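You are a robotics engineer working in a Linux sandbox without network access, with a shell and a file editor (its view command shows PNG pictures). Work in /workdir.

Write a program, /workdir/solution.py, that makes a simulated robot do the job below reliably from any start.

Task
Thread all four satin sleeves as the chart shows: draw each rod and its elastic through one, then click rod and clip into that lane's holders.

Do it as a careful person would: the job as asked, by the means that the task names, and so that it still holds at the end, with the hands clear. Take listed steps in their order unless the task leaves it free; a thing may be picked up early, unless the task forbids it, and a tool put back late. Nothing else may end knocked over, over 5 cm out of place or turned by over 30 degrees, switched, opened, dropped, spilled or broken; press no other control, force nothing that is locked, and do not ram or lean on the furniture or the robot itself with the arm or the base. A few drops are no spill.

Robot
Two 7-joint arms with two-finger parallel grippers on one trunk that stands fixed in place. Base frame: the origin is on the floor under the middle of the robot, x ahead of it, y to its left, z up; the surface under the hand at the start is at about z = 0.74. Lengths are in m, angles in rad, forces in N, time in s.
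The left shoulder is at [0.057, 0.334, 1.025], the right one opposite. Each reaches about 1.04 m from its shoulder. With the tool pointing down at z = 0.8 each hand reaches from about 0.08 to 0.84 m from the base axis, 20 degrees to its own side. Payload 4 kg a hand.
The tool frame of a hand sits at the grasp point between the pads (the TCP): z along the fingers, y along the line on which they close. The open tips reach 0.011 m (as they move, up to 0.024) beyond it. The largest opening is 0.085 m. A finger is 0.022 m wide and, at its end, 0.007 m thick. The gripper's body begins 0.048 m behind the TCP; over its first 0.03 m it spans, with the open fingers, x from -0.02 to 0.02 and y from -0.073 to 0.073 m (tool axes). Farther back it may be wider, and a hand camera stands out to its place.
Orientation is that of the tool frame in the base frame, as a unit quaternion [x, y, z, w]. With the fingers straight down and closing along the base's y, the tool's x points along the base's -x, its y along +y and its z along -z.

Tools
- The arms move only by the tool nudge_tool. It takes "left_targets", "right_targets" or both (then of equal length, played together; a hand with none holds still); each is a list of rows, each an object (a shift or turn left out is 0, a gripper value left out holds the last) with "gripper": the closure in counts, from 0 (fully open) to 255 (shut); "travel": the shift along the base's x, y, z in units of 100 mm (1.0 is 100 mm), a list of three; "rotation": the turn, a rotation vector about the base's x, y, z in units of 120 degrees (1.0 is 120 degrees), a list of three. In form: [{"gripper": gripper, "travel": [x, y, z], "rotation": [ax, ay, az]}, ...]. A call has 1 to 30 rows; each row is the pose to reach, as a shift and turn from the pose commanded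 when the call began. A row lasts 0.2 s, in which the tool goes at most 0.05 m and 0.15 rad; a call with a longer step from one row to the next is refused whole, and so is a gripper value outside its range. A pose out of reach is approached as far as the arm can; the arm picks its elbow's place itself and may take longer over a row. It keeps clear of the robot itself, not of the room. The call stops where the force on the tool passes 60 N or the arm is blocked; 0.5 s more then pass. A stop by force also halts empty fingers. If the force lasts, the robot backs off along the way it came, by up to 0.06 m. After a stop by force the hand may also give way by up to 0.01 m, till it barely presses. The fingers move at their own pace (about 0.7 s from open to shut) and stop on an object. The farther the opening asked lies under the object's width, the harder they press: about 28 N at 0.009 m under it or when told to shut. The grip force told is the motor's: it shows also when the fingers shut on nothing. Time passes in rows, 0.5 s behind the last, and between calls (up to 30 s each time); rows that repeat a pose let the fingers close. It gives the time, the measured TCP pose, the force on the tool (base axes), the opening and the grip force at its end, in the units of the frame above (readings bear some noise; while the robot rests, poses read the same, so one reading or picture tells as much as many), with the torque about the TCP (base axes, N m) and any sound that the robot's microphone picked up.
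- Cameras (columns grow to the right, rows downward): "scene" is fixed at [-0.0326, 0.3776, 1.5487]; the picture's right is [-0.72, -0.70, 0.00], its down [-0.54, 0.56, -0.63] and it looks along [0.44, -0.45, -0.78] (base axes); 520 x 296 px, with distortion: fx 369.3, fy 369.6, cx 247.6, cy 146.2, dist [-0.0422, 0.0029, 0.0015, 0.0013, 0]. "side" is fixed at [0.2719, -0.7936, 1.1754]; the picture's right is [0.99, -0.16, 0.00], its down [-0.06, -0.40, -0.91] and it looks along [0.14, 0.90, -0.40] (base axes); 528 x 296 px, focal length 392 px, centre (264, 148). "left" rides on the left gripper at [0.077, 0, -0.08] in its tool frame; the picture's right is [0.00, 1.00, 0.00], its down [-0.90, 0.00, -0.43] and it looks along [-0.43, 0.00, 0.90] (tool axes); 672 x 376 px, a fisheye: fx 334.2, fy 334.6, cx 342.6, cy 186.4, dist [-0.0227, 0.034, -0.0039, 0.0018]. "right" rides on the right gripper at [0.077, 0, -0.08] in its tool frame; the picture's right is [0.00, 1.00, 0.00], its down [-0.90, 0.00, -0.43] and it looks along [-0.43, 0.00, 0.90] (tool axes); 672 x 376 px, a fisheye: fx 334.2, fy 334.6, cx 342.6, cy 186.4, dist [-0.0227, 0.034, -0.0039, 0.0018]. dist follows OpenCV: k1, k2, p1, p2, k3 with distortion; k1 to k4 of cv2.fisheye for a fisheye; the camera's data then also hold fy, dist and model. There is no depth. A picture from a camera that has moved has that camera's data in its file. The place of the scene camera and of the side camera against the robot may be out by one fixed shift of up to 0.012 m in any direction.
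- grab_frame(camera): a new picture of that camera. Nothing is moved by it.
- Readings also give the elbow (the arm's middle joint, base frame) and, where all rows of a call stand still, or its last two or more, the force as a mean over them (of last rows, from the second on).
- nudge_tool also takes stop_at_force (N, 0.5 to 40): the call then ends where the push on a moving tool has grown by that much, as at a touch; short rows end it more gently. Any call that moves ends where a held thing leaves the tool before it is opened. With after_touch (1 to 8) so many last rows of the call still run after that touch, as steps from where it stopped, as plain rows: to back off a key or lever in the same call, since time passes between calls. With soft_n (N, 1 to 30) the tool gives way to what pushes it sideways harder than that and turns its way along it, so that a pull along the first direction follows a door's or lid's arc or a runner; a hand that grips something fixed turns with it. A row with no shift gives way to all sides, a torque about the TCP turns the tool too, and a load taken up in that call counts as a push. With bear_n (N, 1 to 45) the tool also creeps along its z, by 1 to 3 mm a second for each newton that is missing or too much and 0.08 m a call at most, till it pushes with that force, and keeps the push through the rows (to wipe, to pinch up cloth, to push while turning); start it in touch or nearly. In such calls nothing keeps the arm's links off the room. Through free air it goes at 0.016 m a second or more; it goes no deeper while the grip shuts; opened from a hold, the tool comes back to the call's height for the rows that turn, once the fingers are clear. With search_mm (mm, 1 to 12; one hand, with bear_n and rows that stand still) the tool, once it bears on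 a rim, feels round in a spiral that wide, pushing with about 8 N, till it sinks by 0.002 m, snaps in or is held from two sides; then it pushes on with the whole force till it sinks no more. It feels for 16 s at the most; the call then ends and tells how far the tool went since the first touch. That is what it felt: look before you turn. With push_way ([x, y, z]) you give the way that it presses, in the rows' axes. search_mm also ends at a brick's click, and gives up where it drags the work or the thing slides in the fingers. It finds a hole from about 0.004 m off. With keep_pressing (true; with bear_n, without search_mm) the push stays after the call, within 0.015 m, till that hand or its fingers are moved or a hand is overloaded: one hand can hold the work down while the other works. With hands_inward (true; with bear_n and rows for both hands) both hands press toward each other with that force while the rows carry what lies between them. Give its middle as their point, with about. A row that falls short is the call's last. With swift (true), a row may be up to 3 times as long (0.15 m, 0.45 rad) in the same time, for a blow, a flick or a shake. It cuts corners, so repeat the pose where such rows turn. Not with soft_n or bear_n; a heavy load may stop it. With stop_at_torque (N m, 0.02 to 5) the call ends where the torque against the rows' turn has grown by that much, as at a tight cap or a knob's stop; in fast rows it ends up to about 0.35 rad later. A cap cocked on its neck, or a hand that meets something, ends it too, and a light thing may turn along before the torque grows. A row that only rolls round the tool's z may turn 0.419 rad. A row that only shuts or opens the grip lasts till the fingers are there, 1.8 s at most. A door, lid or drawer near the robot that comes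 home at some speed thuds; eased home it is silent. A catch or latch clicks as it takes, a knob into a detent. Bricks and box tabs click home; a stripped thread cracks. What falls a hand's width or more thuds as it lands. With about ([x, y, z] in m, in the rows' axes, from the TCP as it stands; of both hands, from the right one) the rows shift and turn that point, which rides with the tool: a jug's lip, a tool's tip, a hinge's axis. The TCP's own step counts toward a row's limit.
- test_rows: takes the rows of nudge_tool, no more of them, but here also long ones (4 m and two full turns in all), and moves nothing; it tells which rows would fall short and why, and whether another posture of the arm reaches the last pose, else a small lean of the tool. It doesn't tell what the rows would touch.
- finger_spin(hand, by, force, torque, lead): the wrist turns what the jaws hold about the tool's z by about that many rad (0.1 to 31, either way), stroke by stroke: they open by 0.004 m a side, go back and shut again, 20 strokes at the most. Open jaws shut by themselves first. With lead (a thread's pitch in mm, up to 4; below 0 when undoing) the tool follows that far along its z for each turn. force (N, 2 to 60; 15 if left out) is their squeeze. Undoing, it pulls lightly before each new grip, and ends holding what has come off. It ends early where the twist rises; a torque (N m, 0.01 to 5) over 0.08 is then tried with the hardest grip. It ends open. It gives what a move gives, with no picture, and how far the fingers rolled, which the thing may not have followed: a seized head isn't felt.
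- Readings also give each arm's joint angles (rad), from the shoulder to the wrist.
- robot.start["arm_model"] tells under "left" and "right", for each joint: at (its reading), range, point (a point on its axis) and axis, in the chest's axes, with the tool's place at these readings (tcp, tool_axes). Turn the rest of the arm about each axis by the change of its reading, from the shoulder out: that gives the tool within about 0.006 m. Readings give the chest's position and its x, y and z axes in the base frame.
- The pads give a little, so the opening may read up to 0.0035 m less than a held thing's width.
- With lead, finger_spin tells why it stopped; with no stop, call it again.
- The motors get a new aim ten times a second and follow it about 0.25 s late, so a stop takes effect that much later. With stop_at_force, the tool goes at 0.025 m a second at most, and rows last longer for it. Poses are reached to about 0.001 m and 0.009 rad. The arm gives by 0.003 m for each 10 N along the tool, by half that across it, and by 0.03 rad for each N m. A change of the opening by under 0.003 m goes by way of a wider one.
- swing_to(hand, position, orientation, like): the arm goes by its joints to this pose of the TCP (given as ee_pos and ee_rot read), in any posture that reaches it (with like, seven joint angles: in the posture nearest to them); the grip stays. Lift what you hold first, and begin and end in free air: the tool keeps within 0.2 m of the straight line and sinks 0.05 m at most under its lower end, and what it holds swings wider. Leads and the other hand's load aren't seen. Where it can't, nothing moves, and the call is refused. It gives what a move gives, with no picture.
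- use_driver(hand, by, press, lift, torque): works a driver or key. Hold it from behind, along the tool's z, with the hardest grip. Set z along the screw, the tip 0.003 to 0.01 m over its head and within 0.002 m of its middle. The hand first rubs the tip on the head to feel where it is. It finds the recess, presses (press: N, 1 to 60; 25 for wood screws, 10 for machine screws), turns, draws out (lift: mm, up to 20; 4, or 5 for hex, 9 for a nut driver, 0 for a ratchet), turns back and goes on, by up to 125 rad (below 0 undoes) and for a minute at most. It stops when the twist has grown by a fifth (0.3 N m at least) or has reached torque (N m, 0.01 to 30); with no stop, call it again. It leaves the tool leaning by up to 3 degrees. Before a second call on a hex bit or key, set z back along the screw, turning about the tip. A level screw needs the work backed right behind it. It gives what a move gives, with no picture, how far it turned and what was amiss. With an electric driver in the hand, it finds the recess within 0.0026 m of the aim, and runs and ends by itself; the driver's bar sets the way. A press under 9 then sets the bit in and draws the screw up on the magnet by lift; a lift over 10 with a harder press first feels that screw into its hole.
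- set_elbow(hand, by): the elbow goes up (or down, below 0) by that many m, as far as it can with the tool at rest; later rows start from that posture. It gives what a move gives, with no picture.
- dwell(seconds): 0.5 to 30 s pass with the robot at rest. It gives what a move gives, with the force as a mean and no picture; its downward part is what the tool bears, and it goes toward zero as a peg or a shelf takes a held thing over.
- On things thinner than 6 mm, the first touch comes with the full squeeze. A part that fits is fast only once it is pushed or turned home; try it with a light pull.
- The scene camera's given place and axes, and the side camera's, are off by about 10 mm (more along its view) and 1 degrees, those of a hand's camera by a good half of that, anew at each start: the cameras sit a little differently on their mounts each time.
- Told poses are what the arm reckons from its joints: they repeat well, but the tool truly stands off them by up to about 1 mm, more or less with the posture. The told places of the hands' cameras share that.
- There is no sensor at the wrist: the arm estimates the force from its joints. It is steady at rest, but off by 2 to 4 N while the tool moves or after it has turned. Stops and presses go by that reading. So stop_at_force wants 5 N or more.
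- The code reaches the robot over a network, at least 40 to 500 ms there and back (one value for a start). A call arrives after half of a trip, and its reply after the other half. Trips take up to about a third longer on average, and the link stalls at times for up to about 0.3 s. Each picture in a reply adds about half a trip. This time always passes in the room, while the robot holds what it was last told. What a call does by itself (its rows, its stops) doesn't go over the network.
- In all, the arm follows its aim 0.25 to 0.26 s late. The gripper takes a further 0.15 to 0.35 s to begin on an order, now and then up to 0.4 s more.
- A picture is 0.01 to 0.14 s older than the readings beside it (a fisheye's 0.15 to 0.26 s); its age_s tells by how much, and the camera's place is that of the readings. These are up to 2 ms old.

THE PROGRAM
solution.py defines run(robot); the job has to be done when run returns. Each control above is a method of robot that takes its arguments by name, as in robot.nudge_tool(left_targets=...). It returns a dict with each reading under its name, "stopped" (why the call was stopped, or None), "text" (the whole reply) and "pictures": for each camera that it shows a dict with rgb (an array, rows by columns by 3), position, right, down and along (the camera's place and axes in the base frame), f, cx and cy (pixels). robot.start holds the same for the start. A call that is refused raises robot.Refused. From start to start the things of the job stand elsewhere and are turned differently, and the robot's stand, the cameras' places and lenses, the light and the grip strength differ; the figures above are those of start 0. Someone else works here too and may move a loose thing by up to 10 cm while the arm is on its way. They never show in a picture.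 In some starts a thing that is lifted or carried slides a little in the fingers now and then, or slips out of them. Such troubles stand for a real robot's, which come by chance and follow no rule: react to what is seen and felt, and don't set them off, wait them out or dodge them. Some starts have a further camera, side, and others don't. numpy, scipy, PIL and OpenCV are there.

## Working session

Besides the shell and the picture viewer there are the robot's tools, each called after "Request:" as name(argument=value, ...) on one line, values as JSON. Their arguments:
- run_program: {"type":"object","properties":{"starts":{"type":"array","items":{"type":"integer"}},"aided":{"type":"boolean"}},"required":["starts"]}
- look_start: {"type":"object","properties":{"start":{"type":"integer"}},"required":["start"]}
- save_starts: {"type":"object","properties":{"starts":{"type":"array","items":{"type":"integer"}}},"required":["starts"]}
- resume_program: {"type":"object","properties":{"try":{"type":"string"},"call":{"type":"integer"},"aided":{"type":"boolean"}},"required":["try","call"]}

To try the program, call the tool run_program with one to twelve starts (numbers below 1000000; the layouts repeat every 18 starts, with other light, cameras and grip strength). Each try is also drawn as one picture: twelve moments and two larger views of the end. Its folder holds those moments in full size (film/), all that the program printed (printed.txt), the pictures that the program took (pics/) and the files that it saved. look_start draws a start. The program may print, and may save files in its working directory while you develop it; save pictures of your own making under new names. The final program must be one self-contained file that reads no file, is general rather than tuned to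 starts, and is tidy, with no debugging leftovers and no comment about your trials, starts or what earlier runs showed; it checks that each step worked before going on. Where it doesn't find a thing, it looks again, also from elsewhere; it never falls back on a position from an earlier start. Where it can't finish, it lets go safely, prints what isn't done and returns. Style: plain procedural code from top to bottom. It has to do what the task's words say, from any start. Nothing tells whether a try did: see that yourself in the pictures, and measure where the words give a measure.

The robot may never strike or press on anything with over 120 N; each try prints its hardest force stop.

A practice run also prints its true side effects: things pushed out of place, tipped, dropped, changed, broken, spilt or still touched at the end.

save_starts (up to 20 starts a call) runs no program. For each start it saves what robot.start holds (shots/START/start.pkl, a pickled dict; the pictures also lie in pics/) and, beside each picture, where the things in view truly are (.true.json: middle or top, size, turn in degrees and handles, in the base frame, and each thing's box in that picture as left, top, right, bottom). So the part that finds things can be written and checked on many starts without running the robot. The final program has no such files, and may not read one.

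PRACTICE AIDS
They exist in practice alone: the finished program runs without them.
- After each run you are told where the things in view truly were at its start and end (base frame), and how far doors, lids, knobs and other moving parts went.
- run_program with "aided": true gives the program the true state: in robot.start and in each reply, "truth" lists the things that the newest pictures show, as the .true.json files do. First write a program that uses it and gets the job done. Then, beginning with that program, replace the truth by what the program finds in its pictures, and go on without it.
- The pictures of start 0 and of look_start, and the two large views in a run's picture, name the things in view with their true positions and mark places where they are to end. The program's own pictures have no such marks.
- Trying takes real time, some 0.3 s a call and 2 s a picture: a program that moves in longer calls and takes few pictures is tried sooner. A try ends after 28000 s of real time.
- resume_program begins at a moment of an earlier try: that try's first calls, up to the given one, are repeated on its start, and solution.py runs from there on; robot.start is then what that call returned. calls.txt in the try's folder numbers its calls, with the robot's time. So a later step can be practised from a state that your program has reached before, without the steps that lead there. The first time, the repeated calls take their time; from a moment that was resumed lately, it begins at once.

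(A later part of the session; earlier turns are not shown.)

```bash
cd /workdir; cat src/g_motion.py src/h_survey.py
```

```text
# ---------------------------------------------------------------- moving the hands
# A pose is (x, y, z, yaw, lean_x, lean_y): the tool points down, is turned by yaw about the
# vertical and is then leant by a level rotation vector. Yaw is kept unwrapped, like the wrist joint.

DOWN = Rotation.from_quat([0, 1, 0, 0])
SHOULDER = {"left": np.array([0.057, 0.334, 1.025]), "right": np.array([0.057, -0.334, 1.025])}
WRIST_BEHIND_TCP, WRIST_RANGE, YAW_RANGE = 0.3095, (0.275, 0.705), 2.6
WORK_YAW = {"left": np.pi / 2, "right": -np.pi / 2}
HAND_CORNERS = np.vstack([box(-0.02, 0.02, -0.073, 0.073, -0.1, -0.048), box(0.062, 0.097, -0.018, 0.018, -0.11, -0.072)])
WALL_V = 0.73                # the side wall stands a little farther than this
SAFE_W = 0.11                # with the TCP this high, the fingers pass over all that is on the board


class Mishap(Exception):
    """A step didn't work; it may be tried again."""


def orientation(pose):
    return Rotation.from_rotvec([pose[4], pose[5], 0]) * Rotation.from_rotvec([0, 0, pose[3]]) * DOWN


def bearing(hand, place):
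    """The direction from the hand's shoulder to a place."""
    return np.arctan2(place[1] - SHOULDER[hand][1], place[0] - SHOULDER[hand][0])


def near_angle(angle, reference):
    return angle + 2 * np.pi * np.round((reference - angle) / (2 * np.pi))


def middle_yaw(hand, place):
    """The yaw at which the wrist joint is in the middle of its range."""
    return bearing(hand, place) + (np.pi if hand == "left" else -np.pi)


def pose_of(place, axes, yaw_near):
    """The pose of a tool with these axes (as columns), with its yaw unwrapped near yaw_near."""
    swing = np.cross([0, 0, -1], axes[:, 2])
    lean = unit(swing) * np.arctan2(np.linalg.norm(swing), -axes[2, 2])
    upright = Rotation.from_rotvec(-lean).apply(axes[:, 1])
    return np.array([*place, near_angle(np.arctan2(-upright[0], upright[1]), yaw_near), lean[0], lean[1]])


def measured_pose(reading, hand):
    place = np.array(reading[hand + "_ee_pos"], float)
    wrist_joint = reading[hand + "_joint angles"][6]
    yaw_near = middle_yaw(hand, place) + (-wrist_joint if hand == "left" else wrist_joint)
    return pose_of(place, Rotation.from_quat(reading[hand + "_ee_rot"]).as_matrix(), yaw_near)


def wrist_offset(hand, pose):
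    return pose[:3] - WRIST_BEHIND_TCP * orientation(pose).apply([0, 0, 1]) - SHOULDER[hand]


def overreach(hand, pose):
    """How far the wrist would lie beyond the arm's easy reach; below 0 where it is too near."""
    distance = np.linalg.norm(wrist_offset(hand, pose))
    return distance - np.clip(distance, *WRIST_RANGE)


def chart_gap(jig, pose):
    """How far the gripper and its camera keep off the chart that leans behind the last lane."""
    u, v, w = to_jig(jig, orientation(pose).apply(HAND_CORNERS) + pose[:3]).T
    return np.min(np.where(v < 0.3, 0.168 + 0.32 * (w + BOARD_THICK), 0.26) - u)


def upright(cell, hand, place, yaw, depth=0.0):
    """A pose with the tool pointing down at a place that lies depth beyond the TCP.

    The tool leans only as far as the arm's reach and the chart make it.
    """
    pose = np.array([*place, yaw, 0.0, 0.0])
    angle = bearing(hand, place)
    way = np.sign(overreach(hand, pose))
    while np.hypot(*pose[4:]) < 0.6:
        pose[:3] = place - orientation(pose).apply([0, 0, depth])
        if chart_gap(cell.jig, pose) < 0.006:
            pose[5] -= 0.02
        elif way * overreach(hand, pose) > 0:
            pose[4:] += way * 0.02 * np.array([np.sin(angle), -np.cos(angle)])
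        else:
            break
    return pose


def slanting(cell, hand, place, heading, pitch, camera_ahead, depth):
    """A pose whose fingers slant by pitch toward a heading, at a place that lies depth beyond the TCP."""
    yaw = near_angle(heading + np.pi * camera_ahead, middle_yaw(hand, place))
    if not pitch:
        return upright(cell, hand, place, yaw, depth)
    pose = np.array([*place, yaw, pitch * np.sin(heading), -pitch * np.cos(heading)])
    return shifted(pose, -orientation(pose).apply([0, 0, depth]))


def is_easy(cell, hand, pose, slack=0.005):
    """Whether the arm reaches the pose and keeps off the chart and the walls."""
    u, v, w = to_jig(cell.jig, SHOULDER[hand] + wrist_offset(hand, pose))
    return (-slack < overreach(hand, pose) < 0.005 and abs(pose[3] - middle_yaw(hand, pose)) < YAW_RANGE
            and chart_gap(cell.jig, pose) > 0.004 and u < min(0.1 + 0.32 * w, 0.19) and v < WALL_V - 0.1)


def over(cell, hand, place, yaw=None):
    """The upright pose at a place in the jig frame; by default the camera faces away from the tubes."""
    yaw = WORK_YAW[hand] if yaw is None else yaw
    return upright(cell, hand, to_base(cell.jig, place), cell.jig[3] + yaw)


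def fitting_yaw(hand, place, yaw):
    """The yaw, or its opposite where the wrist joint can't turn that far."""
    middle = middle_yaw(hand, place)
    return near_angle(yaw if abs(near_angle(yaw, middle) - middle) < YAW_RANGE else yaw + np.pi, middle)


def grip_on(pose, place, axes, thing="rod"):
    """What is held, and where its frame lies in the tool frame."""
    tool = orientation(pose).as_matrix()
    return SimpleNamespace(thing=thing, lost=False, place=(place - pose[:3]) @ tool, axes=tool.T @ axes)


def holds_on(cell, hand):
    """Whether the fingers still have what they gripped."""
    least = 0.0025 if cell.grip[hand].thing == "rod" else 0.008
    return not cell.grip[hand].lost and cell.reading[hand + "_width"] > least


def held_frame(cell, hand):
    """The place and axes of what the hand holds."""
    tool = orientation(cell.pose[hand]).as_matrix()
    return cell.pose[hand][:3] + tool @ cell.grip[hand].place, tool @ cell.grip[hand].axes


def carrying(grip, hand, place, axes):
    """The pose that brings the frame of a thing, held with this grip, to this place and these axes."""
    tool = axes @ grip.axes.T
    return pose_of(place - tool @ grip.place, tool, middle_yaw(hand, place))


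def shifted(pose, shift):
    return np.concatenate([pose[:3] + shift, pose[3:]])


def closure(opening):
    return int(np.clip(round(255 * (1 - opening / 0.085)), 0, 255))


def act(cell, control, **arguments):
    """Use one of the robot's controls. Notes its readings, and whether the last thing heard was a holder taking hold."""
    try:
        cell.reading = reply = control(**arguments)
    except cell.robot.Refused as refusal:
        raise Mishap(f"refused: {refusal}") from None
    for sound in re.findall("snap|click|pop", " ".join(re.findall("heard:.*", reply["text"]))):
        cell.clicked = sound != "pop"
    for hand, grip in cell.grip.items():
        if grip is not None and f"({hand} hand): the held thing left" in reply["text"]:
            grip.lost = True
    return reply


def play(cell, paths, openings=None, **options):
    """Play lists of poses of equal length, one for each moving hand. Returns why it stopped, or None."""
    count = len(next(iter(paths.values())))
    for first in range(0, count, 20):
        arguments = {}
        for hand, path in paths.items():
            origin = cell.pose[hand]
            turns = [(orientation(pose) * orientation(origin).inv()).as_rotvec() for pose in path[first:first + 20]]
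            rows = [{"travel": ((pose - origin)[:3] * 10).tolist(), "rotation": (turn / np.radians(120)).tolist()}
                    for pose, turn in zip(path[first:], turns)]
            if openings and hand in openings:
                rows[0]["gripper"] = closure(openings[hand])
            arguments[hand + "_targets"] = rows
        reply = act(cell, cell.robot.nudge_tool, **arguments, **options)
        stop = reply["stopped"] or ("out of reach" if "out of reach" in reply["text"] else None)
        for hand, path in paths.items():
            cell.pose[hand] = measured_pose(reply, hand) if stop else path[first:first + 20][-1].copy()
        if stop:
            return stop
    return None


def move(cell, goals, openings=None, step=0.04, hold=0, **options):
    """Move hands along straight lines to their goal poses, then hold for some rows."""
    changes = {hand: goal - cell.pose[hand] for hand, goal in goals.items()}
    count = max(max(1, int(np.ceil(np.linalg.norm(change[:3]) / step)), int(np.ceil(np.linalg.norm(change[3:]) / 0.14)))
                for change in changes.values())
    shares = np.minimum(np.arange(1, count + hold + 1) / count, 1)
    return play(cell, {hand: [cell.pose[hand] + share * change for share in shares] for hand, change in changes.items()},
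                openings, **options)


def elbow_offset(cell, hand):
    """How far the elbow stands off the upright plane through shoulder and wrist."""
    across = unit(np.cross([0, 0, 1], wrist_offset(hand, cell.pose[hand])))
    return (np.array(cell.reading[hand + "_elbow"]) - SHOULDER[hand]) @ across


def elbow_room(cell, hand):
    """How far the elbow may still go toward the side wall."""
    return WALL_V - 0.1 - to_jig(cell.jig, cell.reading[hand + "_elbow"])[1] if cell.jig is not None else 1.0


def raise_elbow(cell, hand):
    """Keep the elbow up, where it is clear of the walls."""
    offset = elbow_offset(cell, hand)
    if abs(offset) > 0.13 or (elbow_room(cell, hand) < 0.13 and offset > 0.04):
        act(cell, cell.robot.set_elbow, hand=hand, by=0.2)


def take_posture(cell, hand):
    """Bring the arm into its elbow-up posture with the hand facing ahead; it has to be in free air."""
    place, sign = cell.pose[hand][:3], 1 if hand == "left" else -1
    angle = bearing(hand, place)
    like = [-sign * angle, 0.2, 0.0, 1.6, 0.0, 1.35, np.pi + sign * angle]
    if np.abs(np.array(cell.reading[hand + "_joint angles"]) - like).max() > 1.2:
        act(cell, cell.robot.swing_to, hand=hand, position=place.tolist(), orientation=DOWN.as_quat().tolist(), like=like)
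        cell.pose[hand] = measured_pose(cell.reading, hand)
    raise_elbow(cell, hand)


def set_fingers(cell, hand, opening):
    """Open or shut the fingers where the hand stands, and return the opening that they reach."""
    move(cell, {hand: cell.pose[hand]}, {hand: opening}, hold=2)
    return cell.reading[hand + "_width"]


def follow(cell, paths):
    """Play paths that have to be gone to their end."""
    stop = play(cell, paths)
    if stop:
        raise Mishap(stop)


def go(cell, goals, openings=None, **options):
    """A move that has to end at its goals."""
    stop = move(cell, goals, openings, **options)
    if stop:
        raise Mishap(stop)


def let_go(cell, hand, opening):
    """Open the fingers and draw them back along their own length."""
    cell.grip[hand] = None
    set_fingers(cell, hand, opening)
    go(cell, {hand: shifted(cell.pose[hand], -orientation(cell.pose[hand]).apply([0, 0, 0.025]))}, step=0.0125)


def rise(cell, hand):
    """Lift the hand straight up to the safe height."""
    short = cell.jig[2] + SAFE_W - cell.pose[hand][2]
    if short > 0.015:
        go(cell, {hand: shifted(cell.pose[hand], [0, 0, short])}, step=0.025)


def swivel(cell, hand, goal, opening=None, step=0.04):
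    """Go to a pose in stages, raising the elbow between them: it swings out as the tool leans."""
    share = 0
    while share < 1:
        change = goal - cell.pose[hand]
        share = min(1, np.clip(elbow_room(cell, hand), 0.04, 0.22) / (np.hypot(*change[4:]) + 1e-9))
        go(cell, {hand: cell.pose[hand] + share * change}, None if opening is None else {hand: opening}, step=step, hold=1)
        raise_elbow(cell, hand)
        if elbow_room(cell, hand) < 0 and goal[4] < min(-0.3, cell.pose[hand][4]):
            raise Mishap("the elbow has no room")


def travel(cell, hand, goal, opening=None, step=0.04):
    """Go through free air to a pose at about the safe height or above, and come to rest there."""
    rise(cell, hand)
    swivel(cell, hand, goal, opening, step)


def look(cell, hand):
    """A view from the hand, which has to be at rest."""
    reply = cell.robot.grab_frame(camera=hand)
    view = mount(make_view(reply["pictures"][hand], hand, cell.reading), cell.errors[hand])
    view["free"] = free_mask(view)
    return view if cell.jig is None else mark_colours(view, cell.jig, cell.tint[hand])


def look_from(cell, hand, poses, opening=None, step=0.04):
    views = []
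    for pose in poses:
        travel(cell, hand, pose, opening, step)
        views.append(look(cell, hand))
    return views


# ---------------------------------------------------------------- knowing where the jig stands

LOOK_OUTS = ({"left": (0.33, 0.22, 1.08), "right": (0.33, -0.2, 1.08)},
             {"left": (0.42, 0.10, 1.12), "right": (0.42, -0.34, 1.12)},
             {"left": (0.32, 0.36, 1.12), "right": (0.32, -0.08, 1.12)})
CALIBRATION_POSES = ({"left": ((-0.03, 0.30, 0.22), 180), "right": ((-0.02, -0.2, 0.18), -180)},
                     {"left": ((0.0, 0.22, 0.2), 30), "right": ((0.0, -0.22, 0.18), -30)},
                     {"left": ((0.0, 0.16, 0.27), 90), "right": ((0.0, -0.2, 0.25), -90)},
                     {"left": ((0.0, 0.13, 0.11), 90), "right": ((0.0, -0.18, 0.11), -90)})
PARKING = {"left": (0.0, 0.28, 0.18), "right": (0.0, -0.29, 0.15)}


def locate_jig(cell):
    """Find the jig from high above, wherever it stands. Returns the views that showed it."""
    for places in LOOK_OUTS:
        for hand in HANDS:
            move(cell, {hand: shifted(cell.pose[hand], [0, 0, max(0, 0.97 - cell.pose[hand][2])])})
        move(cell, {hand: np.array([*places[hand], near_angle(0, cell.pose[hand][3]), 0, 0]) for hand in HANDS}, hold=2)
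        for hand in HANDS:
            take_posture(cell, hand)
        move(cell, dict(cell.pose))
        views = [look(cell, hand) for hand in HANDS]
        jig = find_jig(views)
        if jig is not None:
            jig, errors, share = fit_jig(views, jig, cell.errors, (12, 6, 3), True)
            if share > 0.5 and abs(jig[2] - TABLE_Z - BOARD_THICK) < 0.003:
                cell.jig = jig
                return views, errors
    raise Mishap("the jig isn't to be seen")


def calibrate(cell):
    """Find the jig, and from several views of it how the hand cameras sit and what tint they have."""
    views, cell.errors = locate_jig(cell)
    for poses in CALIBRATION_POSES:
        go(cell, {hand: over(cell, hand, place, np.radians(yaw)) for hand, (place, yaw) in poses.items()}, hold=2)
        for hand in HANDS:
            raise_elbow(cell, hand)
        views += [look(cell, hand) for hand in HANDS]
    jig, errors, share = fit_jig(views, cell.jig, {hand: np.zeros(6) for hand in HANDS}, (6, 3, 2), True)
    if share < 0.7:
        raise Mishap("the views of the jig don't agree")
    cell.jig, cell.errors = jig, errors
    cell.tint = {view["hand"]: camera_tint(view, jig) for view in views}


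def check_jig(cell, views):
    """Refresh the jig's pose from views of it; it is loose, and may have been shifted."""
    jig, _, share = fit_jig(views, cell.jig, cell.errors, (6, 3, 2), False)
    if share < 0.45:
        cell.jig_lost = True
        raise Mishap("the jig has moved")
    cell.jig = jig


def park(cell, hand):
    travel(cell, hand, over(cell, hand, PARKING[hand]), 0.085)
```

```bash
cd /workdir; cat src/i_feed.py
```

```text
# ---------------------------------------------------------------- step 1: the rod goes into the tube
# A held rod's frame has its origin at the tail and its first axis toward the nose.

ROD_SEARCH = (((0.07, 0.12, 0.19), (-0.06, 0.17, 0.19)),
              ((-0.05, 0.36, 0.19), (0.07, 0.42, 0.19)),
              ((0.08, 0.27, 0.15), (-0.08, 0.26, 0.15), (0.0, 0.02, 0.2), (0.0, 0.54, 0.19)))
HANG_W, TOUCH_W = 0.345, 0.288       # heights of the rod's tail at which its clip hangs clear and touches down
PUSH_END_V = TUBE_MOUTH_V + 0.014    # how near to the tube the fingers come
FED_TAIL_V = PUSH_END_V + 0.028
LONGEST_REACH = 0.06                 # a rod that is held farther from its tail can't be pushed half way in


def rod_axes(way):
    across = unit(np.cross([0, 0, 1], way))
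    return np.stack([way, across, np.cross(way, across)], 1)


def level_axes(cell, roll, dip=0.0):
    """The axes of a rod that lies along the lanes, rolled about its length and with its tail dipped."""
    return Rotation.from_euler("xyz", [roll, -dip, cell.jig[3] - np.pi / 2]).as_matrix()


def rod_pose(cell, hand, tail):
    """The pose that holds the rod level along the lanes, with its tail at a place in the jig frame.

    The tool rolls about the rod as far as the arm's reach and the chart make it.
    """
    poses = [carrying(cell.grip[hand], hand, to_base(cell.jig, tail), level_axes(cell, roll)) for roll in np.linspace(-0.5, 0.5, 41)]
    return min(poses, key=lambda pose: abs(overreach(hand, pose)) + 3 * max(0, 0.006 - chart_gap(cell.jig, pose))
               + 0.03 * np.hypot(*pose[4:]))


def yaw_along(hand, rod):
    """The yaw at which the fingers close across a rod, with the camera toward the rod's longer part if it can be."""
    way = -rod.way if hand == "left" else rod.way
    return fitting_yaw(hand, rod.tail, np.arctan2(way[1], way[0]))


def choose_rod(cell, lane):
    """Look over the loose end for the rods that are left. Returns the best to take, all of them and the views."""
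    views, rods = [], []
    for places in ROD_SEARCH:
        views += look_from(cell, "left", [over(cell, "left", place) for place in places], 0.085)
        if len(views) == len(places):
            check_jig(cell, views)
        rods = [rod for rod in find_rods(views) if to_jig(cell.jig, rod.tail)[1] > TUBE_END_V]
        if len(rods) >= len(LANE_U) - len(cell.clipped_lanes) or (rods and len(views) >= 4):
            break
    if not rods:
        raise Mishap("no loose rod is to be seen")

    def drawback(rod):
        middle = to_jig(cell.jig, (rod.tail + rod.nose) / 2)
        at_home = np.linalg.norm(middle[:2] - [LANE_U[lane], np.mean(CRADLE_V)]) < 0.02
        cradled = abs(middle[2] - CRADLE_SEAT_W) < 0.006 and abs(middle[1] - np.mean(CRADLE_V)) < 0.02
        shunned = sum(gap_to_rod(place, rod) < 0.01 for place in cell.failed_grips)
        return 2 * cord_on_rod(views, rod) + (0 if at_home else 1 if cradled else 0.6) + 0.5 * shunned - rod.shaft - rod.ends

    return min(rods, key=drawback), rods, views


def inspect_rod(cell, hand, rod):
    """Measure a rod from close by. Returns it with the views."""
    across = rod_axes(rod.way)[:, 1]
    yaw = yaw_along(hand, rod)
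    middle = (rod.tail + rod.nose) / 2 + np.array([np.cos(yaw), np.sin(yaw), 0]) * 0.005
    poses = [upright(cell, hand, np.array([*(middle + side * across)[:2], cell.jig[2] + 0.12]), yaw) for side in (-0.04, 0.04)]
    views = look_from(cell, hand, sorted(poses, key=lambda pose: np.linalg.norm(pose[:3] - cell.pose[hand][:3])), 0.085)
    rod = refine_rod([make_plan(view) for view in views], rod.tail[None], rod.way[None])
    if rod.shaft < 0.3 or rod.ends < 0.2:
        cell.failed_grips.append(middle)
        raise Mishap("the rod isn't where it was seen")
    return rod, views


def clear_reach(cell, views, rod, reaches):
    """Of these distances from the tail, the first at which the fingertips have the most room."""
    axes = rod_axes(rod.way)
    along, aside = np.meshgrid(np.linspace(-0.012, 0.012, 9), np.array([-15, -12, -9, -6, 6, 9, 12, 15]) / 1000)
    footprint = np.stack([along.ravel(), aside.ravel(), 0 * along.ravel()], 1) @ axes.T
    fixtures = to_base(cell.jig, np.vstack([CRADLES, TRAYS]))
    costs = []
    for number, reach in enumerate(reaches):
        place = rod.tail + reach * rod.way
        maps = np.array([sample(view["plan"].maps, plan_pixels(view["plan"], place + footprint)) for view in views])
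        blocked = np.all(np.abs((fixtures - place) @ axes)[:, :2] < [0.016, 0.02], axis=1).any()
        shunned = sum(np.linalg.norm(place - failed) < 0.007 for failed in cell.failed_grips)
        costs.append(maps[..., :2].max(2).min(0).mean() + 0.01 * number + 0.15 * shunned + 0.5 * blocked + 0.3 * (reach > LONGEST_REACH))
    return reaches[int(np.argmin(costs))]


def grip_rod(cell, hand, rod, reach, opening=0.02):
    """Grip a rod at this distance from its tail."""
    place = rod.tail + reach * rod.way
    floor = floor_under(cell.jig, place)
    lying = place[2] - floor < 0.009
    if lying:
        place[2] = floor + ROD_RADIUS
    pose = upright(cell, hand, place, yaw_along(hand, rod), 0.0215 if lying else 0.0157)
    back = -orientation(pose).apply([0, 0, 1])
    travel(cell, hand, shifted(pose, [0, 0, 0.07]), opening)
    go(cell, {hand: shifted(pose, back * 0.035)}, hold=1)
    if not rod_is_there(look(cell, hand), cell.jig, rod, place):
        raise Mishap("the rod has been moved")
    cell.failed_grips.append(place)
    stop = move(cell, {hand: shifted(pose, -back * (0.004 if lying else 0))}, step=0.004, stop_at_force=7)
    short = (cell.pose[hand][:3] - pose[:3]) @ back
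    if stop and short > 0.003 + 0.015 * np.hypot(*pose[4:]):
        raise Mishap("the fingers met something beside the rod")
    if lying:
        move(cell, {hand: shifted(pose, back * max(short + 0.0003, -0.001))})
    if not 0.003 < set_fingers(cell, hand, 0) < 0.0065:
        raise Mishap("the fingers didn't close on the rod alone")
    cell.failed_grips.pop()
    way = unit(rod.way * [1, 1, 0 if lying and abs(rod.way[2]) < 0.05 else 1])
    closing = orientation(cell.pose[hand]).apply([0, 1, 0])
    level = unit(closing * [1, 1, 0])
    way = unit(way - level * (way @ level))
    cell.grip[hand] = grip_on(cell.pose[hand], place - reach * way, rod_axes(way))


def rod_is_there(view, jig, rod, place):
    """Whether the view shows the rod's shaft, on that side of the tubes where the place is."""
    plan = make_plan(view)
    shaft = np.linspace(rod.tail, rod.nose, 50)
    v = to_jig(jig, shaft)[:, 1]
    shaft = shaft[v > TUBE_MOUTH_V + 0.005 if to_jig(jig, place)[1] > 0 else v < TUBE_END_V - 0.003]
    shaft = shaft[:, None] + np.array([-0.002, 0, 0.002])[:, None] * rod_axes(rod.way)[:, 1]
    maps = sample(plan.maps, plan_pixels(plan, shaft))
    seen = (maps[..., 2].min(1) > 0.99) & (sample(view["painted"], project(view, shaft)).max(1) < 0.01)
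    return seen.sum() < 4 or maps[seen, :, 0].max(1).mean() > 0.3


def landing_place(cell, lane, clutter):
    """A place near the lane and off the clutter, where the clip can be set down and tipped toward the tubes."""
    points = to_jig(cell.jig, clutter)[:, :2]
    clutter = cKDTree(np.vstack([points[(points[:, 1] > 0.22) & (np.abs(points[:, 0]) < BOARD_HALF[0])], [[1, 1]]]))

    def room(place):
        track = np.stack([np.full(8, place[0]), place[1] + np.linspace(-0.06, 0.015, 8)], 1)
        aside = place[0] - LANE_U[lane]
        return min(clutter.query(track)[0].min(), 0.06) - max(0.05 * aside, -0.25 * aside) - 0.3 * abs(place[1] - 0.32)

    return max(itertools.product(np.arange(0.09, max(-0.095, 0.3 - cell.jig[0]), -0.01), (0.29, 0.305, 0.32)), key=room)


def glide(cell, hand, goal, seconds):
    """Move for a whole number of seconds, which is the period of the hanging clip's swing."""
    start = cell.pose[hand]
    seconds = max(seconds, int(np.ceil(np.linalg.norm((goal - start)[3:]) / 0.6)), int(np.ceil(np.linalg.norm((goal - start)[:3]) / 0.15)))
    follow(cell, {hand: list(np.linspace(start, goal, 5 * seconds + 1)[1:])})


def still_dark(view, places):
    """Those of the places at which the view shows a dark body too, or which it doesn't show."""
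    plan = make_plan(view)
    near_dark = cv2.dilate(plan.dark.astype(np.float32), disc(15)) + 1 - plan.maps[..., 2]
    return places[sample(near_dark, plan_pixels(plan, places)) > 0.5]


def land_clip(cell, lane):
    """Hang the clip from the held rod, free of the others, and lay it down with its elastic toward the tubes."""
    u, v = landing_place(cell, lane, cell.other_rods)
    glide(cell, "left", rod_pose(cell, "left", (u, v, 0.17)), 2)
    glide(cell, "left", rod_pose(cell, "left", (u, v, HANG_W)), 4)
    cell.other_clips = still_dark(look(cell, "left"), cell.other_clips)
    u, v = landing_place(cell, lane, np.vstack([cell.other_clips, cell.other_rods]))
    glide(cell, "left", rod_pose(cell, "left", (u, v, HANG_W)), 2)
    glide(cell, "left", rod_pose(cell, "left", (u, v, TOUCH_W)), 2)
    arc = [(0.237 * np.sin(angle), TOUCH_W - 0.239 + 0.237 * np.cos(angle)) for angle in np.radians(np.linspace(5, 45, 8))]
    steps = arc + list(np.linspace(arc[-1], (0.24, 0.13), 5)[1:])
    follow(cell, {"left": [rod_pose(cell, "left", (u, v - back, w)) for back, w in steps]})
    cell.clip_place = to_base(cell.jig, (u, v - 0.04, 0.01))


def push_rod_on(cell, lane, stroke, tilt=0.0):
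    """Take the rod by what sticks out of the tube's mouth, and push it on by the stroke. Tells whether it was there.

    The tilt raises the tail of a rod that droops.
    """
    start, end = (upright(cell, "left", to_base(cell.jig, (LANE_U[lane], v, TUBE_REST_W)), cell.jig[3] + WORK_YAW["left"], 0.0145)
                  for v in (PUSH_END_V + stroke, PUSH_END_V))
    travel(cell, "left", shifted(start, [0, 0, 0.04]), 0.018)
    go(cell, {"left": start}, step=0.01, stop_at_force=7)
    there = 0.004 < set_fingers(cell, "left", 0) < 0.0065
    if there:
        move(cell, {"left": end + np.array([0, 0, 0.06, 0, 1, 0]) * tilt}, step=0.005, stop_at_force=7)
    let_go(cell, "left", 0.016)
    return there


def feed_again(cell, lane):
    """Push a rod that is not far enough in the tube on, stroke by stroke. Tells whether there was one."""
    strokes = 0
    while strokes < 4 and push_rod_on(cell, lane, 0.022, 0.09):
        strokes += 1
    rise(cell, "left")
    return strokes > 0


def push_rod_in(cell, lane):
    """Push the held rod into the tube, taking it again farther back till its nose is out at the far end."""
    u = LANE_U[lane]
    start_v = TUBE_MOUTH_V + ROD_LENGTH + 0.015
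    end_v = PUSH_END_V + abs(cell.grip["left"].place @ cell.grip["left"].axes[:, 0])
    travel(cell, "left", rod_pose(cell, "left", (u, start_v, 0.09)), step=0.025)
    go(cell, {"left": rod_pose(cell, "left", (u, start_v, TUBE_W))}, step=0.01, stop_at_force=7)
    stop = move(cell, {"left": rod_pose(cell, "left", (u, end_v, TUBE_W))}, step=0.005, stop_at_force=7)
    if stop and holds_on(cell, "left"):
        move(cell, {"left": rod_pose(cell, "left", (u, start_v + 0.015, TUBE_W))}, step=0.01)
        raise Mishap("the rod doesn't go into the tube")
    cell.stage = "fed"
    if stop:
        raise Mishap(stop)
    go(cell, {"left": rod_pose(cell, "left", (u, end_v, TUBE_REST_W + 0.001))})
    let_go(cell, "left", 0.013)
    if end_v > FED_TAIL_V + 0.003:
        push_rod_on(cell, lane, end_v - FED_TAIL_V)
    rise(cell, "left")


def feed_rod(cell, lane):
    """Take a loose rod, bring its clip to a clear place and push the rod into the lane's tube."""
    park(cell, "right")
    rod, rods, views = choose_rod(cell, lane)
    cell.other_clips = np.vstack([dark_points(view, cell.jig)[::9] for view in views])
    cell.other_rods = np.reshape([np.linspace(other.tail, other.nose, 20) for other in rods if other is not rod], (-1, 3))
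    rod, views = inspect_rod(cell, "left", rod)
    cradled = abs(to_jig(cell.jig, rod.tail)[2] - CRADLE_SEAT_W) < 0.005
    reaches = (0.045, 0.05, 0.055) if cradled else (0.045, 0.037, 0.052, 0.028, 0.057, 0.02)
    reach = clear_reach(cell, views, rod, reaches + (0.075, 0.09, 0.105, 0.12))
    grip_rod(cell, "left", rod, reach)
    rise(cell, "left")
    if reach > LONGEST_REACH:
        raise Mishap("the rod has to be laid down and taken nearer to its tail")
    land_clip(cell, lane)
    push_rod_in(cell, lane)
```

```bash
cd /workdir; cat src/j_finish.py
```

```text
# ---------------------------------------------------------------- steps 2 and 3: draw through and click home

HANDLE_DEPTH = 0.0165        # how far beyond the TCP a handle is held: well out on the pads
LIFT_W, CARRY_W, HOVER_V = 0.045, 0.026, TRAY_V - 0.0122


def seated_clip(cell, lane, shift=(0, 0, 0)):
    """The origin and axes of a clip in the lane's tray, or shifted from there in the jig frame."""
    place = np.array([LANE_U[lane] + TRAY_DU, HOVER_V, TRAY_FLOOR_W]) + shift
    return to_base(cell.jig, place), turn_z(cell.jig[3] + np.pi / 2)


def carrying_clip(cell, lane, shift):
    """The pose that holds the clip level, shifted from its seat in the lane's tray."""
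    return carrying(cell.grip["left"], "left", *seated_clip(cell, lane, shift))


def look_at_clip(cell, height, stations):
    """Views from beside the place where the clip was last known to be; a station is an offset and a yaw."""
    u, v, _ = to_jig(cell.jig, cell.clip_place)
    poses = [over(cell, "left", (np.clip(u + aside, -0.15, 0.15), v + along, height), yaw) for aside, along, yaw in stations]
    return look_from(cell, "left", poses, 0.085)


def sight_clip(cell, views, within):
    """The lane's own clip in these views, or None. Its place is noted."""
    clip = find_clip(views, cell.jig, np.array([*cell.clip_place[:2], cell.jig[2] + 0.012]), within, cell.other_clips)
    if clip is None or any(np.linalg.norm(clip.origin - seated_clip(cell, lane)[0]) < 0.008 for lane in cell.clipped_lanes):
        return None
    cell.clip_place = clip.middle
    cell.other_clips = cell.other_clips[np.linalg.norm((cell.other_clips - clip.middle)[:, :2], axis=1) > 0.03]
    return clip


def inspect_clip(cell):
    """Find the lane's clip and measure it from close by, with more views where the first leave doubt."""
    sides = ((-0.04, 0.01, np.pi / 2), (0.04, 0.01, np.pi / 2))
    for _ in range(2):
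        views = look_at_clip(cell, 0.11, sides)
        clip = sight_clip(cell, views, 0.045)
        if not is_clip(clip) or clip.doubt > 0.15 or cell.missed_grips:
            more = np.array([(0.02, 0.055, np.pi / 2), (0.0, 0.055, 0.7)]) + RANDOM.uniform(-1, 1, (2, 3)) * [0.025, 0.01, 0.15]
            clip = sight_clip(cell, views + look_at_clip(cell, 0.11, more), 0.045)
        if clip:
            return clip
        if sight_clip(cell, look_at_clip(cell, 0.2, sides + ((0.0, 0.07, 0.7),)), 0.25) is None:
            break
    raise Mishap("the clip isn't to be seen")


def measure_held_clip(cell):
    """See how the clip sits in the left hand, and return the view."""
    view = look(cell, "left")
    clip = refit_clip(view, *held_frame(cell, "left"))
    if not holds_on(cell, "left"):
        raise Mishap("the clip has slipped from the fingers")
    if is_clip(clip):
        cell.grip["left"] = grip_on(cell.pose["left"], clip.origin, clip.axes, "clip")
    return view


def grip_clip(cell, clip, pose, width):
    """Come along the fingers to this pose, and grip a part of the clip that is this wide."""
    back = -orientation(pose).apply([0, 0, 1])
    cell.missed_grips += 1
    travel(cell, "left", shifted(pose, back * 0.04 + [0, 0, 0.03]), width + 0.018)
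    go(cell, {"left": shifted(pose, back * 0.04)}, hold=1)
    if not clip_is_there(look(cell, "left"), clip):
        raise Mishap("the clip has been moved")
    go(cell, {"left": pose}, step=0.005, stop_at_force=7)
    if abs(set_fingers(cell, "left", 0) - width) > 0.0035:
        raise Mishap("the fingers didn't close on the clip")
    cell.grip["left"], cell.missed_grips = grip_on(cell.pose["left"], clip.origin, clip.axes, "clip"), 0


def push_clip_over(cell, clip):
    """Tip a clip that stands on its side over onto its base."""
    way = -unit(clip.axes[:, 2] * [1, 1, 0])
    corners = clip.origin + CLIP_CORNERS @ clip.axes.T
    top = corners[corners[:, 2] > corners[:, 2].max() - 0.012]
    touch = np.array([*clip.middle[:2], top[:, 2].max() - 0.008]) + way * ((top - clip.middle) @ way).min()
    yaw = fitting_yaw("left", touch, np.arctan2(way[1], way[0]) + np.pi)
    start, end = (upright(cell, "left", touch + way * (reach - 0.011), yaw, TIP_REACH) for reach in (-0.014, 0.024))
    travel(cell, "left", shifted(start, [0, 0, 0.05]), 0)
    go(cell, {"left": start}, step=0.01, stop_at_force=7)
    move(cell, {"left": end}, step=0.005, stop_at_force=9)
    cell.clip_place = clip.middle + way * 0.025


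def free_elastic(cell, lane):
    """Where the elastic leaves the tube or the rod, in the jig frame, and how long it is from there to the clip."""
    tail_v = FED_TAIL_V if cell.grip["right"] is None else to_jig(cell.jig, held_frame(cell, "right")[0])[1]
    return np.array([LANE_U[lane], max(tail_v, TUBE_MOUTH_V), TUBE_W]), CORD_LENGTH + min(tail_v - TUBE_MOUTH_V, 0)


def clear_place(cell, lane):
    """A clear place over the board, within the elastic's length, at which the clip can be set down."""
    anchor, length = free_elastic(cell, lane)
    places = np.stack(np.meshgrid(np.arange(-0.1, 0.1, 0.005), np.arange(0.13, 0.29, 0.005), [0.07]), -1).reshape(-1, 3)
    clutter = cKDTree(np.vstack([cell.other_clips, cell.other_rods, to_base(cell.jig, CRADLES)])[:, :2])
    room = clutter.query(to_base(cell.jig, places)[:, :2])[0]
    too_far = np.maximum(np.linalg.norm((places - anchor)[:, :2], axis=1) + 0.045 - length, 0)
    too_near = np.maximum(0.34 - cell.jig[0] - places[:, 0], 0)
    astray = np.abs(places[:, :2] - [LANE_U[lane], 0.255]) @ [0.1, 0.4]
    return to_base(cell.jig, places[np.argmin(3 * too_far + too_near + astray - np.minimum(room, 0.05))])


def set_clip_down(cell):
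    """Lower the held clip till it touches, and let go of it."""
    origin, axes = held_frame(cell, "left")
    drop = (origin + np.vstack([CLIP_CORNERS, CLIP_WIRES]) @ axes.T)[:, 2].min() - floor_under(cell.jig, origin) - 0.002
    move(cell, {"left": shifted(cell.pose["left"], [0, 0, -drop])}, step=0.006, stop_at_force=6)
    cell.clip_place = held_frame(cell, "left")[0]
    let_go(cell, "left", cell.reading["left_width"] + 0.022)


def lay_clip_aside(cell, lane, stance):
    """Carry the held clip to a clear place, turn the tool like this pose, and set the clip down."""
    place, grip = clear_place(cell, lane), cell.grip["left"]
    goal = np.concatenate([place - orientation(stance).apply(grip.place + grip.axes @ CLIP_MIDDLE), stance[3:]])
    go(cell, {"left": shifted(cell.pose["left"], [0, 0, max(0, place[2] - 0.01 - held_frame(cell, "left")[0][2])])}, step=0.015)
    swivel(cell, "left", goal, step=0.015)
    set_clip_down(cell)


def free_clip(cell, lane, clip):
    """Take a clip whose handles can't be got at by its body, and set it down in the open."""
    yaw = np.arctan2(-clip.axes[0, 1], clip.axes[1, 1])
    yaw = min(near_angle(yaw + np.array([0, np.pi]), middle_yaw("left", clip.middle)), key=lambda yaw: abs(yaw - WORK_YAW["left"]))
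    grip_clip(cell, clip, upright(cell, "left", clip.middle, yaw, 0.019), BODY_WIDTH)
    lay_clip_aside(cell, lane, upright(cell, "left", clear_place(cell, lane), yaw))


def turn_clip(cell, lane, clip):
    """Take the clip by what is uppermost, and set it down the right way.

    A clip that is overturned, or stands on its handles, is tipped so far that it sinks onto its base; the wrist then
    lies on the side away from the wall. Where the hand has no room for that, the clip is only turned to face the tubes.
    """
    stances = [(0, True, False), (0, False, False)]
    if is_standing(clip):
        part, width, front = BODY_GRIP, BODY_WIDTH, clip.axes[:, 2]
        stances.insert(0, (0, True, True))
    elif clip.axes[2, 2] < 0:
        part, width, front = LOWER_GRIP, HANDLE_WIDTH, -clip.axes[:, 0]
        stances.insert(0, (0.5, False, True))
    else:
        part, width, front = UPPER_GRIP, HANDLE_WIDTH, -clip.axes[:, 0]
    hold = clip.origin + clip.axes @ part
    for pitch, camera_ahead, tipping in stances:
        pose = slanting(cell, "left", hold, np.arctan2(front[1], front[0]), pitch, camera_ahead, 0.014)
        if is_easy(cell, "left", pose):
            break
    grip_clip(cell, clip, pose, width)
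    place = clear_place(cell, lane)
    if tipping:
        lay_clip_aside(cell, lane, slanting(cell, "left", place, bearing("left", place) + 1.75, 1.12, True, 0.014))
    else:
        lay_clip_aside(cell, lane, slanting(cell, "left", place, cell.jig[3] - np.pi / 2, 0, camera_ahead, 0.014))


def take_clip(cell, lane):
    """Bring the clip onto its base and grip its upper handle, with the tool leant as it has to be over the tray."""
    origin, axes = seated_clip(cell, lane)
    grip = grip_on(upright(cell, "left", origin + axes @ UPPER_GRIP, cell.jig[3] + WORK_YAW["left"], HANDLE_DEPTH), origin, axes)
    for attempt in range(7):
        clip = inspect_clip(cell)
        pose = carrying(grip, "left", clip.origin, clip.axes)
        if cell.missed_grips % 3 == 2 and abs(clip.axes[2, 1]) < 0.5:
            free_clip(cell, lane, clip)
        elif -0.55 < clip.axes[2, 2] < 0.8 and not is_standing(clip):
            push_clip_over(cell, clip)
        elif clip.axes[2, 2] < 0.8 or (attempt < 5 and not is_easy(cell, "left", pose, 0.02)):
            turn_clip(cell, lane, clip)
        else:
            grip_clip(cell, clip, pose, HANDLE_WIDTH)
            go(cell, {"left": shifted(pose, [0, 0, cell.jig[2] + LIFT_W - clip.origin[2]])}, step=0.01, hold=1)
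            measure_held_clip(cell)
            return
    raise Mishap("the clip won't lie on its base")


def look_at_nose(cell, lane):
    views = look_from(cell, "right", [over(cell, "right", (LANE_U[lane] + side, -0.125, 0.11)) for side in (0.04, -0.045)], 0.085)
    check_jig(cell, views)
    return views


def take_nose(cell, lane):
    """Grip the rod near its nose at the far end of the tube. A rod that is out of the tube is taken where it lies."""
    u = LANE_U[lane]
    if not cell.rod_drawn and to_jig(cell.jig, held_frame(cell, "left")[0])[1] < 0.18:
        go(cell, {"left": carrying_clip(cell, lane, (-0.02, 0.13, 0.06))}, step=0.01)
    views = look_at_nose(cell, lane)
    if cell.rod_drawn:
        places = [(np.clip(u + side, -0.17, 0.15), -0.18, 0.13) for side in (-0.08, 0.08)]
        views += look_from(cell, "right", [over(cell, "right", place) for place in places], 0.085)
    rod = (find_drawn_rod(views, cell.jig, lane) if cell.rod_drawn else None) or find_nose(views, cell.jig, lane)
    if rod is None:
        cell.nose_missed = True
        raise Mishap("the rod's nose isn't to be seen")
    reaches = ROD_LENGTH - np.arange(0.002, 0.08, 0.0005)
    v = to_jig(cell.jig, rod.tail + reaches[:, None] * rod.way)[:, 1]
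    hemmed = np.maximum(v - TUBE_END_V + 0.0155, 0) + np.maximum(0.031 - np.abs(v - HOLDER_V), 0)
    grip_rod(cell, "right", rod, reaches[np.argmin(10 * hemmed + np.abs(reaches - 0.125))])
    _, tail_v, tail_w = to_jig(cell.jig, rod.tail)
    if tail_v < TUBE_END_V and tail_w < TUBE_REST_W:
        go(cell, {"right": shifted(cell.pose["right"], [0, 0, TUBE_W - tail_w])}, step=0.01)


def pull(cell, goals):
    """A move that may tighten the elastic; if it does, the hands give way a little. Tells whether they got to their goals."""
    starts = dict(cell.pose)
    stop = move(cell, goals, step=0.005, hold=1, stop_at_force=8)
    if stop and not all(holds_on(cell, hand) for hand in HANDS):
        raise Mishap(stop)
    if stop:
        go(cell, {hand: shifted(cell.pose[hand], 0.02 * unit(starts[hand][:3] - goals[hand][:3])) for hand in goals}, step=0.005)
    return not stop


def lift_elastic(cell, lane):
    """Raise the clip till the elastic runs almost straight from the tube, clear of the cradles."""
    anchor, length = free_elastic(cell, lane)
    if length > 0.13:
        place = to_base(cell.jig, anchor + (length - 0.015) * np.array([0, 0.6, 0.8]))
        pose = upright(cell, "left", place + seated_clip(cell, lane)[1] @ UPPER_GRIP, cell.jig[3] + WORK_YAW["left"], HANDLE_DEPTH)
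        pull(cell, {"left": pose})


def draw_through(cell, lane):
    """Pull the rod out to its holder while the clip follows to its tray, with the elastic kept off the board."""
    u = LANE_U[lane]
    mouth = to_base(cell.jig, (u, TUBE_MOUTH_V, TUBE_W))
    tail_v = to_jig(cell.jig, held_frame(cell, "right")[0])[1]
    go(cell, {"right": rod_pose(cell, "right", (u, tail_v, TUBE_W - 0.001))}, step=0.01)
    lift_elastic(cell, lane)
    cell.rod_drawn = True
    for along, height in ((0.06, 0.06), (0, CARRY_W)):
        origin, axes = seated_clip(cell, lane, (0, along, height - TRAY_FLOOR_W))
        taut_v = TUBE_MOUTH_V - CORD_LENGTH + np.linalg.norm(origin - mouth)
        if along and taut_v > tail_v:
            continue
        tail_v = max(min(tail_v, taut_v + 0.012), SEATED_TAIL_V)
        if not pull(cell, {"left": carrying(cell.grip["left"], "left", origin, axes),
                           "right": rod_pose(cell, "right", (u, tail_v, TUBE_W - 0.001))}):
            put_down(cell, "right")
            raise Mishap("the elastic is taut too soon")
    if not all(holds_on(cell, hand) for hand in HANDS):
        raise Mishap("the rod or the clip has slipped from the fingers")


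def press_home(cell, hand, poses):
    """Go down through the poses till something clicks, and tell whether it did."""
    for pose in poses:
        stop = move(cell, {hand: pose}, step=0.002, hold=1, stop_at_force=10)
        if cell.clicked or stop or not holds_on(cell, hand) or cell.reading[hand + "_ft_force"][2] > 9:
            break
    return cell.clicked


def press_clip(cell, lane):
    """Press the held clip into its tray till it clicks. If it won't, it is set down to be taken afresh."""
    cell.clicked = False
    for aside, along in ((0, 0), (0, 0.0022), (0, -0.0022), (0.0011, 0.001), (-0.0011, 0.001)):
        go(cell, {"left": carrying_clip(cell, lane, (0, 0, 0.012))}, step=0.01, hold=1)
        check_jig(cell, [measure_held_clip(cell)])
        if not 0.0115 < (cell.grip["left"].place + cell.grip["left"].axes @ UPPER_GRIP)[2] < TIP_REACH + 0.002:
            break
        go(cell, {"left": carrying_clip(cell, lane, (aside, along, 0.008))}, step=0.01, hold=1)
        if press_home(cell, "left", [carrying_clip(cell, lane, (aside, along, -depth)) for depth in np.arange(0.001, 0.01, 0.002)]):
            cell.grip["left"], cell.stage = None, "clipped"
            cell.clipped_lanes.append(lane)
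            set_fingers(cell, "left", 0.025)
            rise(cell, "left")
            if not cell.clicked:
                cell.stage, cell.clip_place = "fed", seated_clip(cell, cell.clipped_lanes.pop())[0]
                raise Mishap("the clip has come out of its tray again")
            cell.clicked = False
            return
    lay_clip_aside(cell, lane, cell.pose["left"])
    raise Mishap("the clip doesn't click into its tray")


def lay_rod(cell, lane):
    """Lay the held rod into the lane's holder, and let go of it."""
    go(cell, {"right": rod_pose(cell, "right", (LANE_U[lane], SEATED_TAIL_V, TUBE_W))}, step=0.012)
    move(cell, {"right": rod_pose(cell, "right", (LANE_U[lane], SEATED_TAIL_V, HOLDER_SEAT_W))}, step=0.004, stop_at_force=6)
    cell.rod_laid = True
    let_go(cell, "right", 0.014)


def inspect_eye(cell, lane):
    """Look from both sides at the eye of the rod in the holder."""
    u = LANE_U[lane]
    views = []
    for aside, along, yaw in ((0.006, -0.025, -2.6), (-0.025, -0.04, -0.8)):
        pose = upright(cell, "right", to_base(cell.jig, (u + aside, SEATED_TAIL_V + along, HOLDER_SEAT_W)), cell.jig[3] + yaw, 0.042)
        swivel(cell, "right", pose, 0.085) if views else travel(cell, "right", pose, 0.085)
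        views.append(look(cell, "right"))
    check_jig(cell, views)
    eye = find_eye(views, cell.jig, lane)
    if eye.scores.max() < 0.8:
        cell.rod_laid = False
        raise Mishap("the rod doesn't lie in its holder")
    return eye


def astride(cell, lane, lean, pitch):
    """The pose that grips a rod just beyond its holder, with the tool leant about the rod and pitched along it."""
    axes = Rotation.from_euler("xyz", [pitch, -lean, cell.jig[3]]).as_matrix() @ turn_z(WORK_YAW["right"]) @ DOWN.as_matrix()
    place = to_base(cell.jig, (LANE_U[lane], HOLDER_V - 0.035, HOLDER_SEAT_W))
    return pose_of(place - 0.018 * axes[:, 2], axes, middle_yaw("right", place))


def plan_roll(cell, lane, steps):
    """The easiest way to roll the rod by one of these numbers of flats. The pads settle on the flats nearest to them.

    Returns the step, the pose to grip at, and by how much the rod is short of its next flat at first and at last.
    """
    choices = []
    for pitch in np.linspace(-0.6, 0.6, 9):
        stances = []
        for flat, offset in itertools.product((-1, 0, 1), np.arange(-3, 4) * 0.1):
            lean = flat * FLAT + offset
            pose = astride(cell, lane, lean, pitch)
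            if abs(lean) + abs(pitch) / 2 < FLAT + 0.01 and is_easy(cell, "right", pose, 0.028):
                cost = 0.3 * lean ** 2 + abs(offset) + 0.5 * pitch ** 2 + 30 * abs(overreach("right", pose))
                stances.append(SimpleNamespace(flat=flat, offset=offset, pose=pose, cost=cost))
        for first, last in itertools.product(stances, stances):
            step = last.flat - first.flat
            if step in steps and (step or last.offset == 0):
                cost = first.cost + 1.5 * last.cost + 8 * last.offset ** 2
                choices.append((cost, step, first.pose, first.offset - step * FLAT, last.offset))
    if not choices:
        raise Mishap("the arm has no room to roll the rod")
    return min(choices, key=lambda choice: choice[0])[1:]


def seated_rod(cell, lane, height, along=0.0, roll=0.0, dip=0.0):
    """The pose that holds the rod this high over its seat; with a dip its tail is lower."""
    tail = to_base(cell.jig, (LANE_U[lane], SEATED_TAIL_V + along, HOLDER_SEAT_W + height - 0.11 * dip))
    return carrying(cell.grip["right"], "right", tail, level_axes(cell, roll, dip))


def roll_rod(cell, lane, eye, steps):
    """Take the rod in its holder, centre it and roll it. Returns the step taken and the roll that is left over."""
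    step, pose, first_roll, last_roll = plan_roll(cell, lane, steps)
    back = -orientation(pose).apply([0, 0, 1])
    travel(cell, "right", shifted(pose, back * 0.025 + [0, 0, 0.015]), 0.013)
    go(cell, {"right": shifted(pose, back * 0.025)})
    go(cell, {"right": pose}, step=0.005, stop_at_force=8)
    if not 0.003 < set_fingers(cell, "right", 0) < 0.0065:
        raise Mishap("the fingers didn't close on the rod alone")
    cell.grip["right"] = grip_on(pose, to_base(cell.jig, (LANE_U[lane], eye.tail_v, HOLDER_SEAT_W)), level_axes(cell, first_roll))
    stations = np.linspace([eye.tail_v - SEATED_TAIL_V, first_roll], [0, last_roll], 8 if step else 4)
    follow(cell, {"right": [seated_rod(cell, lane, 0.003, along, roll) for along, roll in stations]})
    return step, last_roll


def press_rod(cell, lane):
    """Press the held rod into its holder, and tell whether it clicked."""
    for along, roll in ((0, 0), (0.0015, 0.07), (-0.0015, -0.07)):
        go(cell, {"right": seated_rod(cell, lane, 0.002, along, roll)})
        if press_home(cell, "right", [seated_rod(cell, lane, -depth, along, roll, 0.02) for depth in (0.001, 0.0035)]):
            return True
    go(cell, {"right": seated_rod(cell, lane, 0.002)})
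    return False


def seat_rod(cell, lane):
    """Roll the rod in its holder, flat by flat, till the right side is up, and press it home.

    Its eye looks the same from below, so a rod that lies flat and doesn't click is taken to be upside down.
    """
    flats, misses = 0, 0
    for _ in range(16):
        eye = inspect_eye(cell, lane)
        if cell.clicked and abs(eye.tail_v - SEATED_TAIL_V) < 0.004:
            return
        flats = (eye.flats + 4 * round((flats - eye.flats) / 4) + 4) % 8 - 4
        step, roll = roll_rod(cell, lane, eye, (1, -1) if flats == -4 else (-np.sign(flats),))
        flats += step
        if flats == 0 and roll == 0 and press_rod(cell, lane):
            let_go(cell, "right", 0.016)
            if cell.clicked:
                return
        else:
            move(cell, {"right": seated_rod(cell, lane, 0, roll=roll)})
            let_go(cell, "right", 0.012)
        misses += step == 0
        if misses == 2:
            flats, misses = 4, 0
    raise Mishap("the rod doesn't click into its holder")


def recover(cell):
    """After a mishap: free and raise the hands that hold nothing."""
    for hand in HANDS:
        if cell.grip[hand] is not None and not holds_on(cell, hand):
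            if cell.grip[hand].thing == "clip":
                cell.clip_place = held_frame(cell, hand)[0]
            cell.grip[hand] = None
        if cell.grip[hand] is None:
            width = cell.reading[hand + "_width"]
            if width < 0.05:
                set_fingers(cell, hand, max(0.02, width + 0.006))
            move(cell, {hand: shifted(cell.pose[hand], [0, 0, max(0, cell.jig[2] + SAFE_W - cell.pose[hand][2])])}, step=0.02)


def put_down(cell, hand):
    """Set down what the hand holds, let go of it and raise the hand."""
    if cell.grip[hand] is not None and cell.grip[hand].thing == "clip":
        set_clip_down(cell)
    elif cell.grip[hand] is not None:
        if hand == "left":
            move(cell, {hand: rod_pose(cell, hand, (0, 0.33, 0.08))}, step=0.02)
        drop = held_frame(cell, hand)[0][2] - cell.jig[2] - ROD_RADIUS
        move(cell, {hand: shifted(cell.pose[hand], [0, 0, -drop])}, step=0.005, stop_at_force=6)
        let_go(cell, hand, 0.02)
    rise(cell, hand)


def advance_lane(cell, lane):
    """Do the lane's steps from the stage that it has reached."""
    if cell.jig_lost:
        for hand in HANDS:
            put_down(cell, hand)
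        locate_jig(cell)
        cell.jig_lost = False
    if cell.nose_missed and not cell.rod_drawn:
        cell.nose_missed = False
        park(cell, "right")
        if cell.grip["left"] is not None:
            lay_clip_aside(cell, lane, cell.pose["left"])
        if not feed_again(cell, lane) and find_nose(look_at_nose(cell, lane), cell.jig, lane) is None:
            cell.stage = "loose"
    if cell.stage == "loose":
        put_down(cell, "left")
        feed_rod(cell, lane)
    if cell.stage == "fed" and cell.grip["left"] is None:
        take_clip(cell, lane)
    if cell.grip["right"] is None and not cell.rod_laid:
        take_nose(cell, lane)
    if cell.stage == "fed":
        draw_through(cell, lane)
        press_clip(cell, lane)
    if cell.grip["right"] is not None:
        lay_rod(cell, lane)
    seat_rod(cell, lane)


def thread_lane(cell, lane):
    """Thread one sleeve, going on after mishaps. Tells whether it is done."""
    cell.stage, cell.failed_grips, cell.missed_grips = "loose", [], 0
    cell.nose_missed = cell.rod_drawn = cell.rod_laid = False
    for _ in range(16):
        try:
            advance_lane(cell, lane)
            return True
        except Mishap as mishap:
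            print(f"{LANE_COLOURS[lane]} lane: {mishap}")
            recover(cell)
    return False


def run(robot):
    cell = SimpleNamespace(robot=robot, reading=robot.start, clicked=False, clipped_lanes=[],
                           jig=None, jig_lost=False,
                           pose={hand: measured_pose(robot.start, hand) for hand in HANDS},
                           errors={hand: np.zeros(6) for hand in HANDS}, tint={hand: 0.0 for hand in HANDS},
                           grip={hand: None for hand in HANDS})
    lanes_left = [3, 2, 1, 0]
    try:
        calibrate(cell)
        while lanes_left and thread_lane(cell, lanes_left[0]):
            lanes_left.pop(0)
        for hand in HANDS:
            put_down(cell, hand)
            park(cell, hand)
    except Mishap as mishap:
        print(f"stopping: {mishap}")
    for lane in lanes_left:
        print(f"not done: the {LANE_COLOURS[lane]} lane")
```

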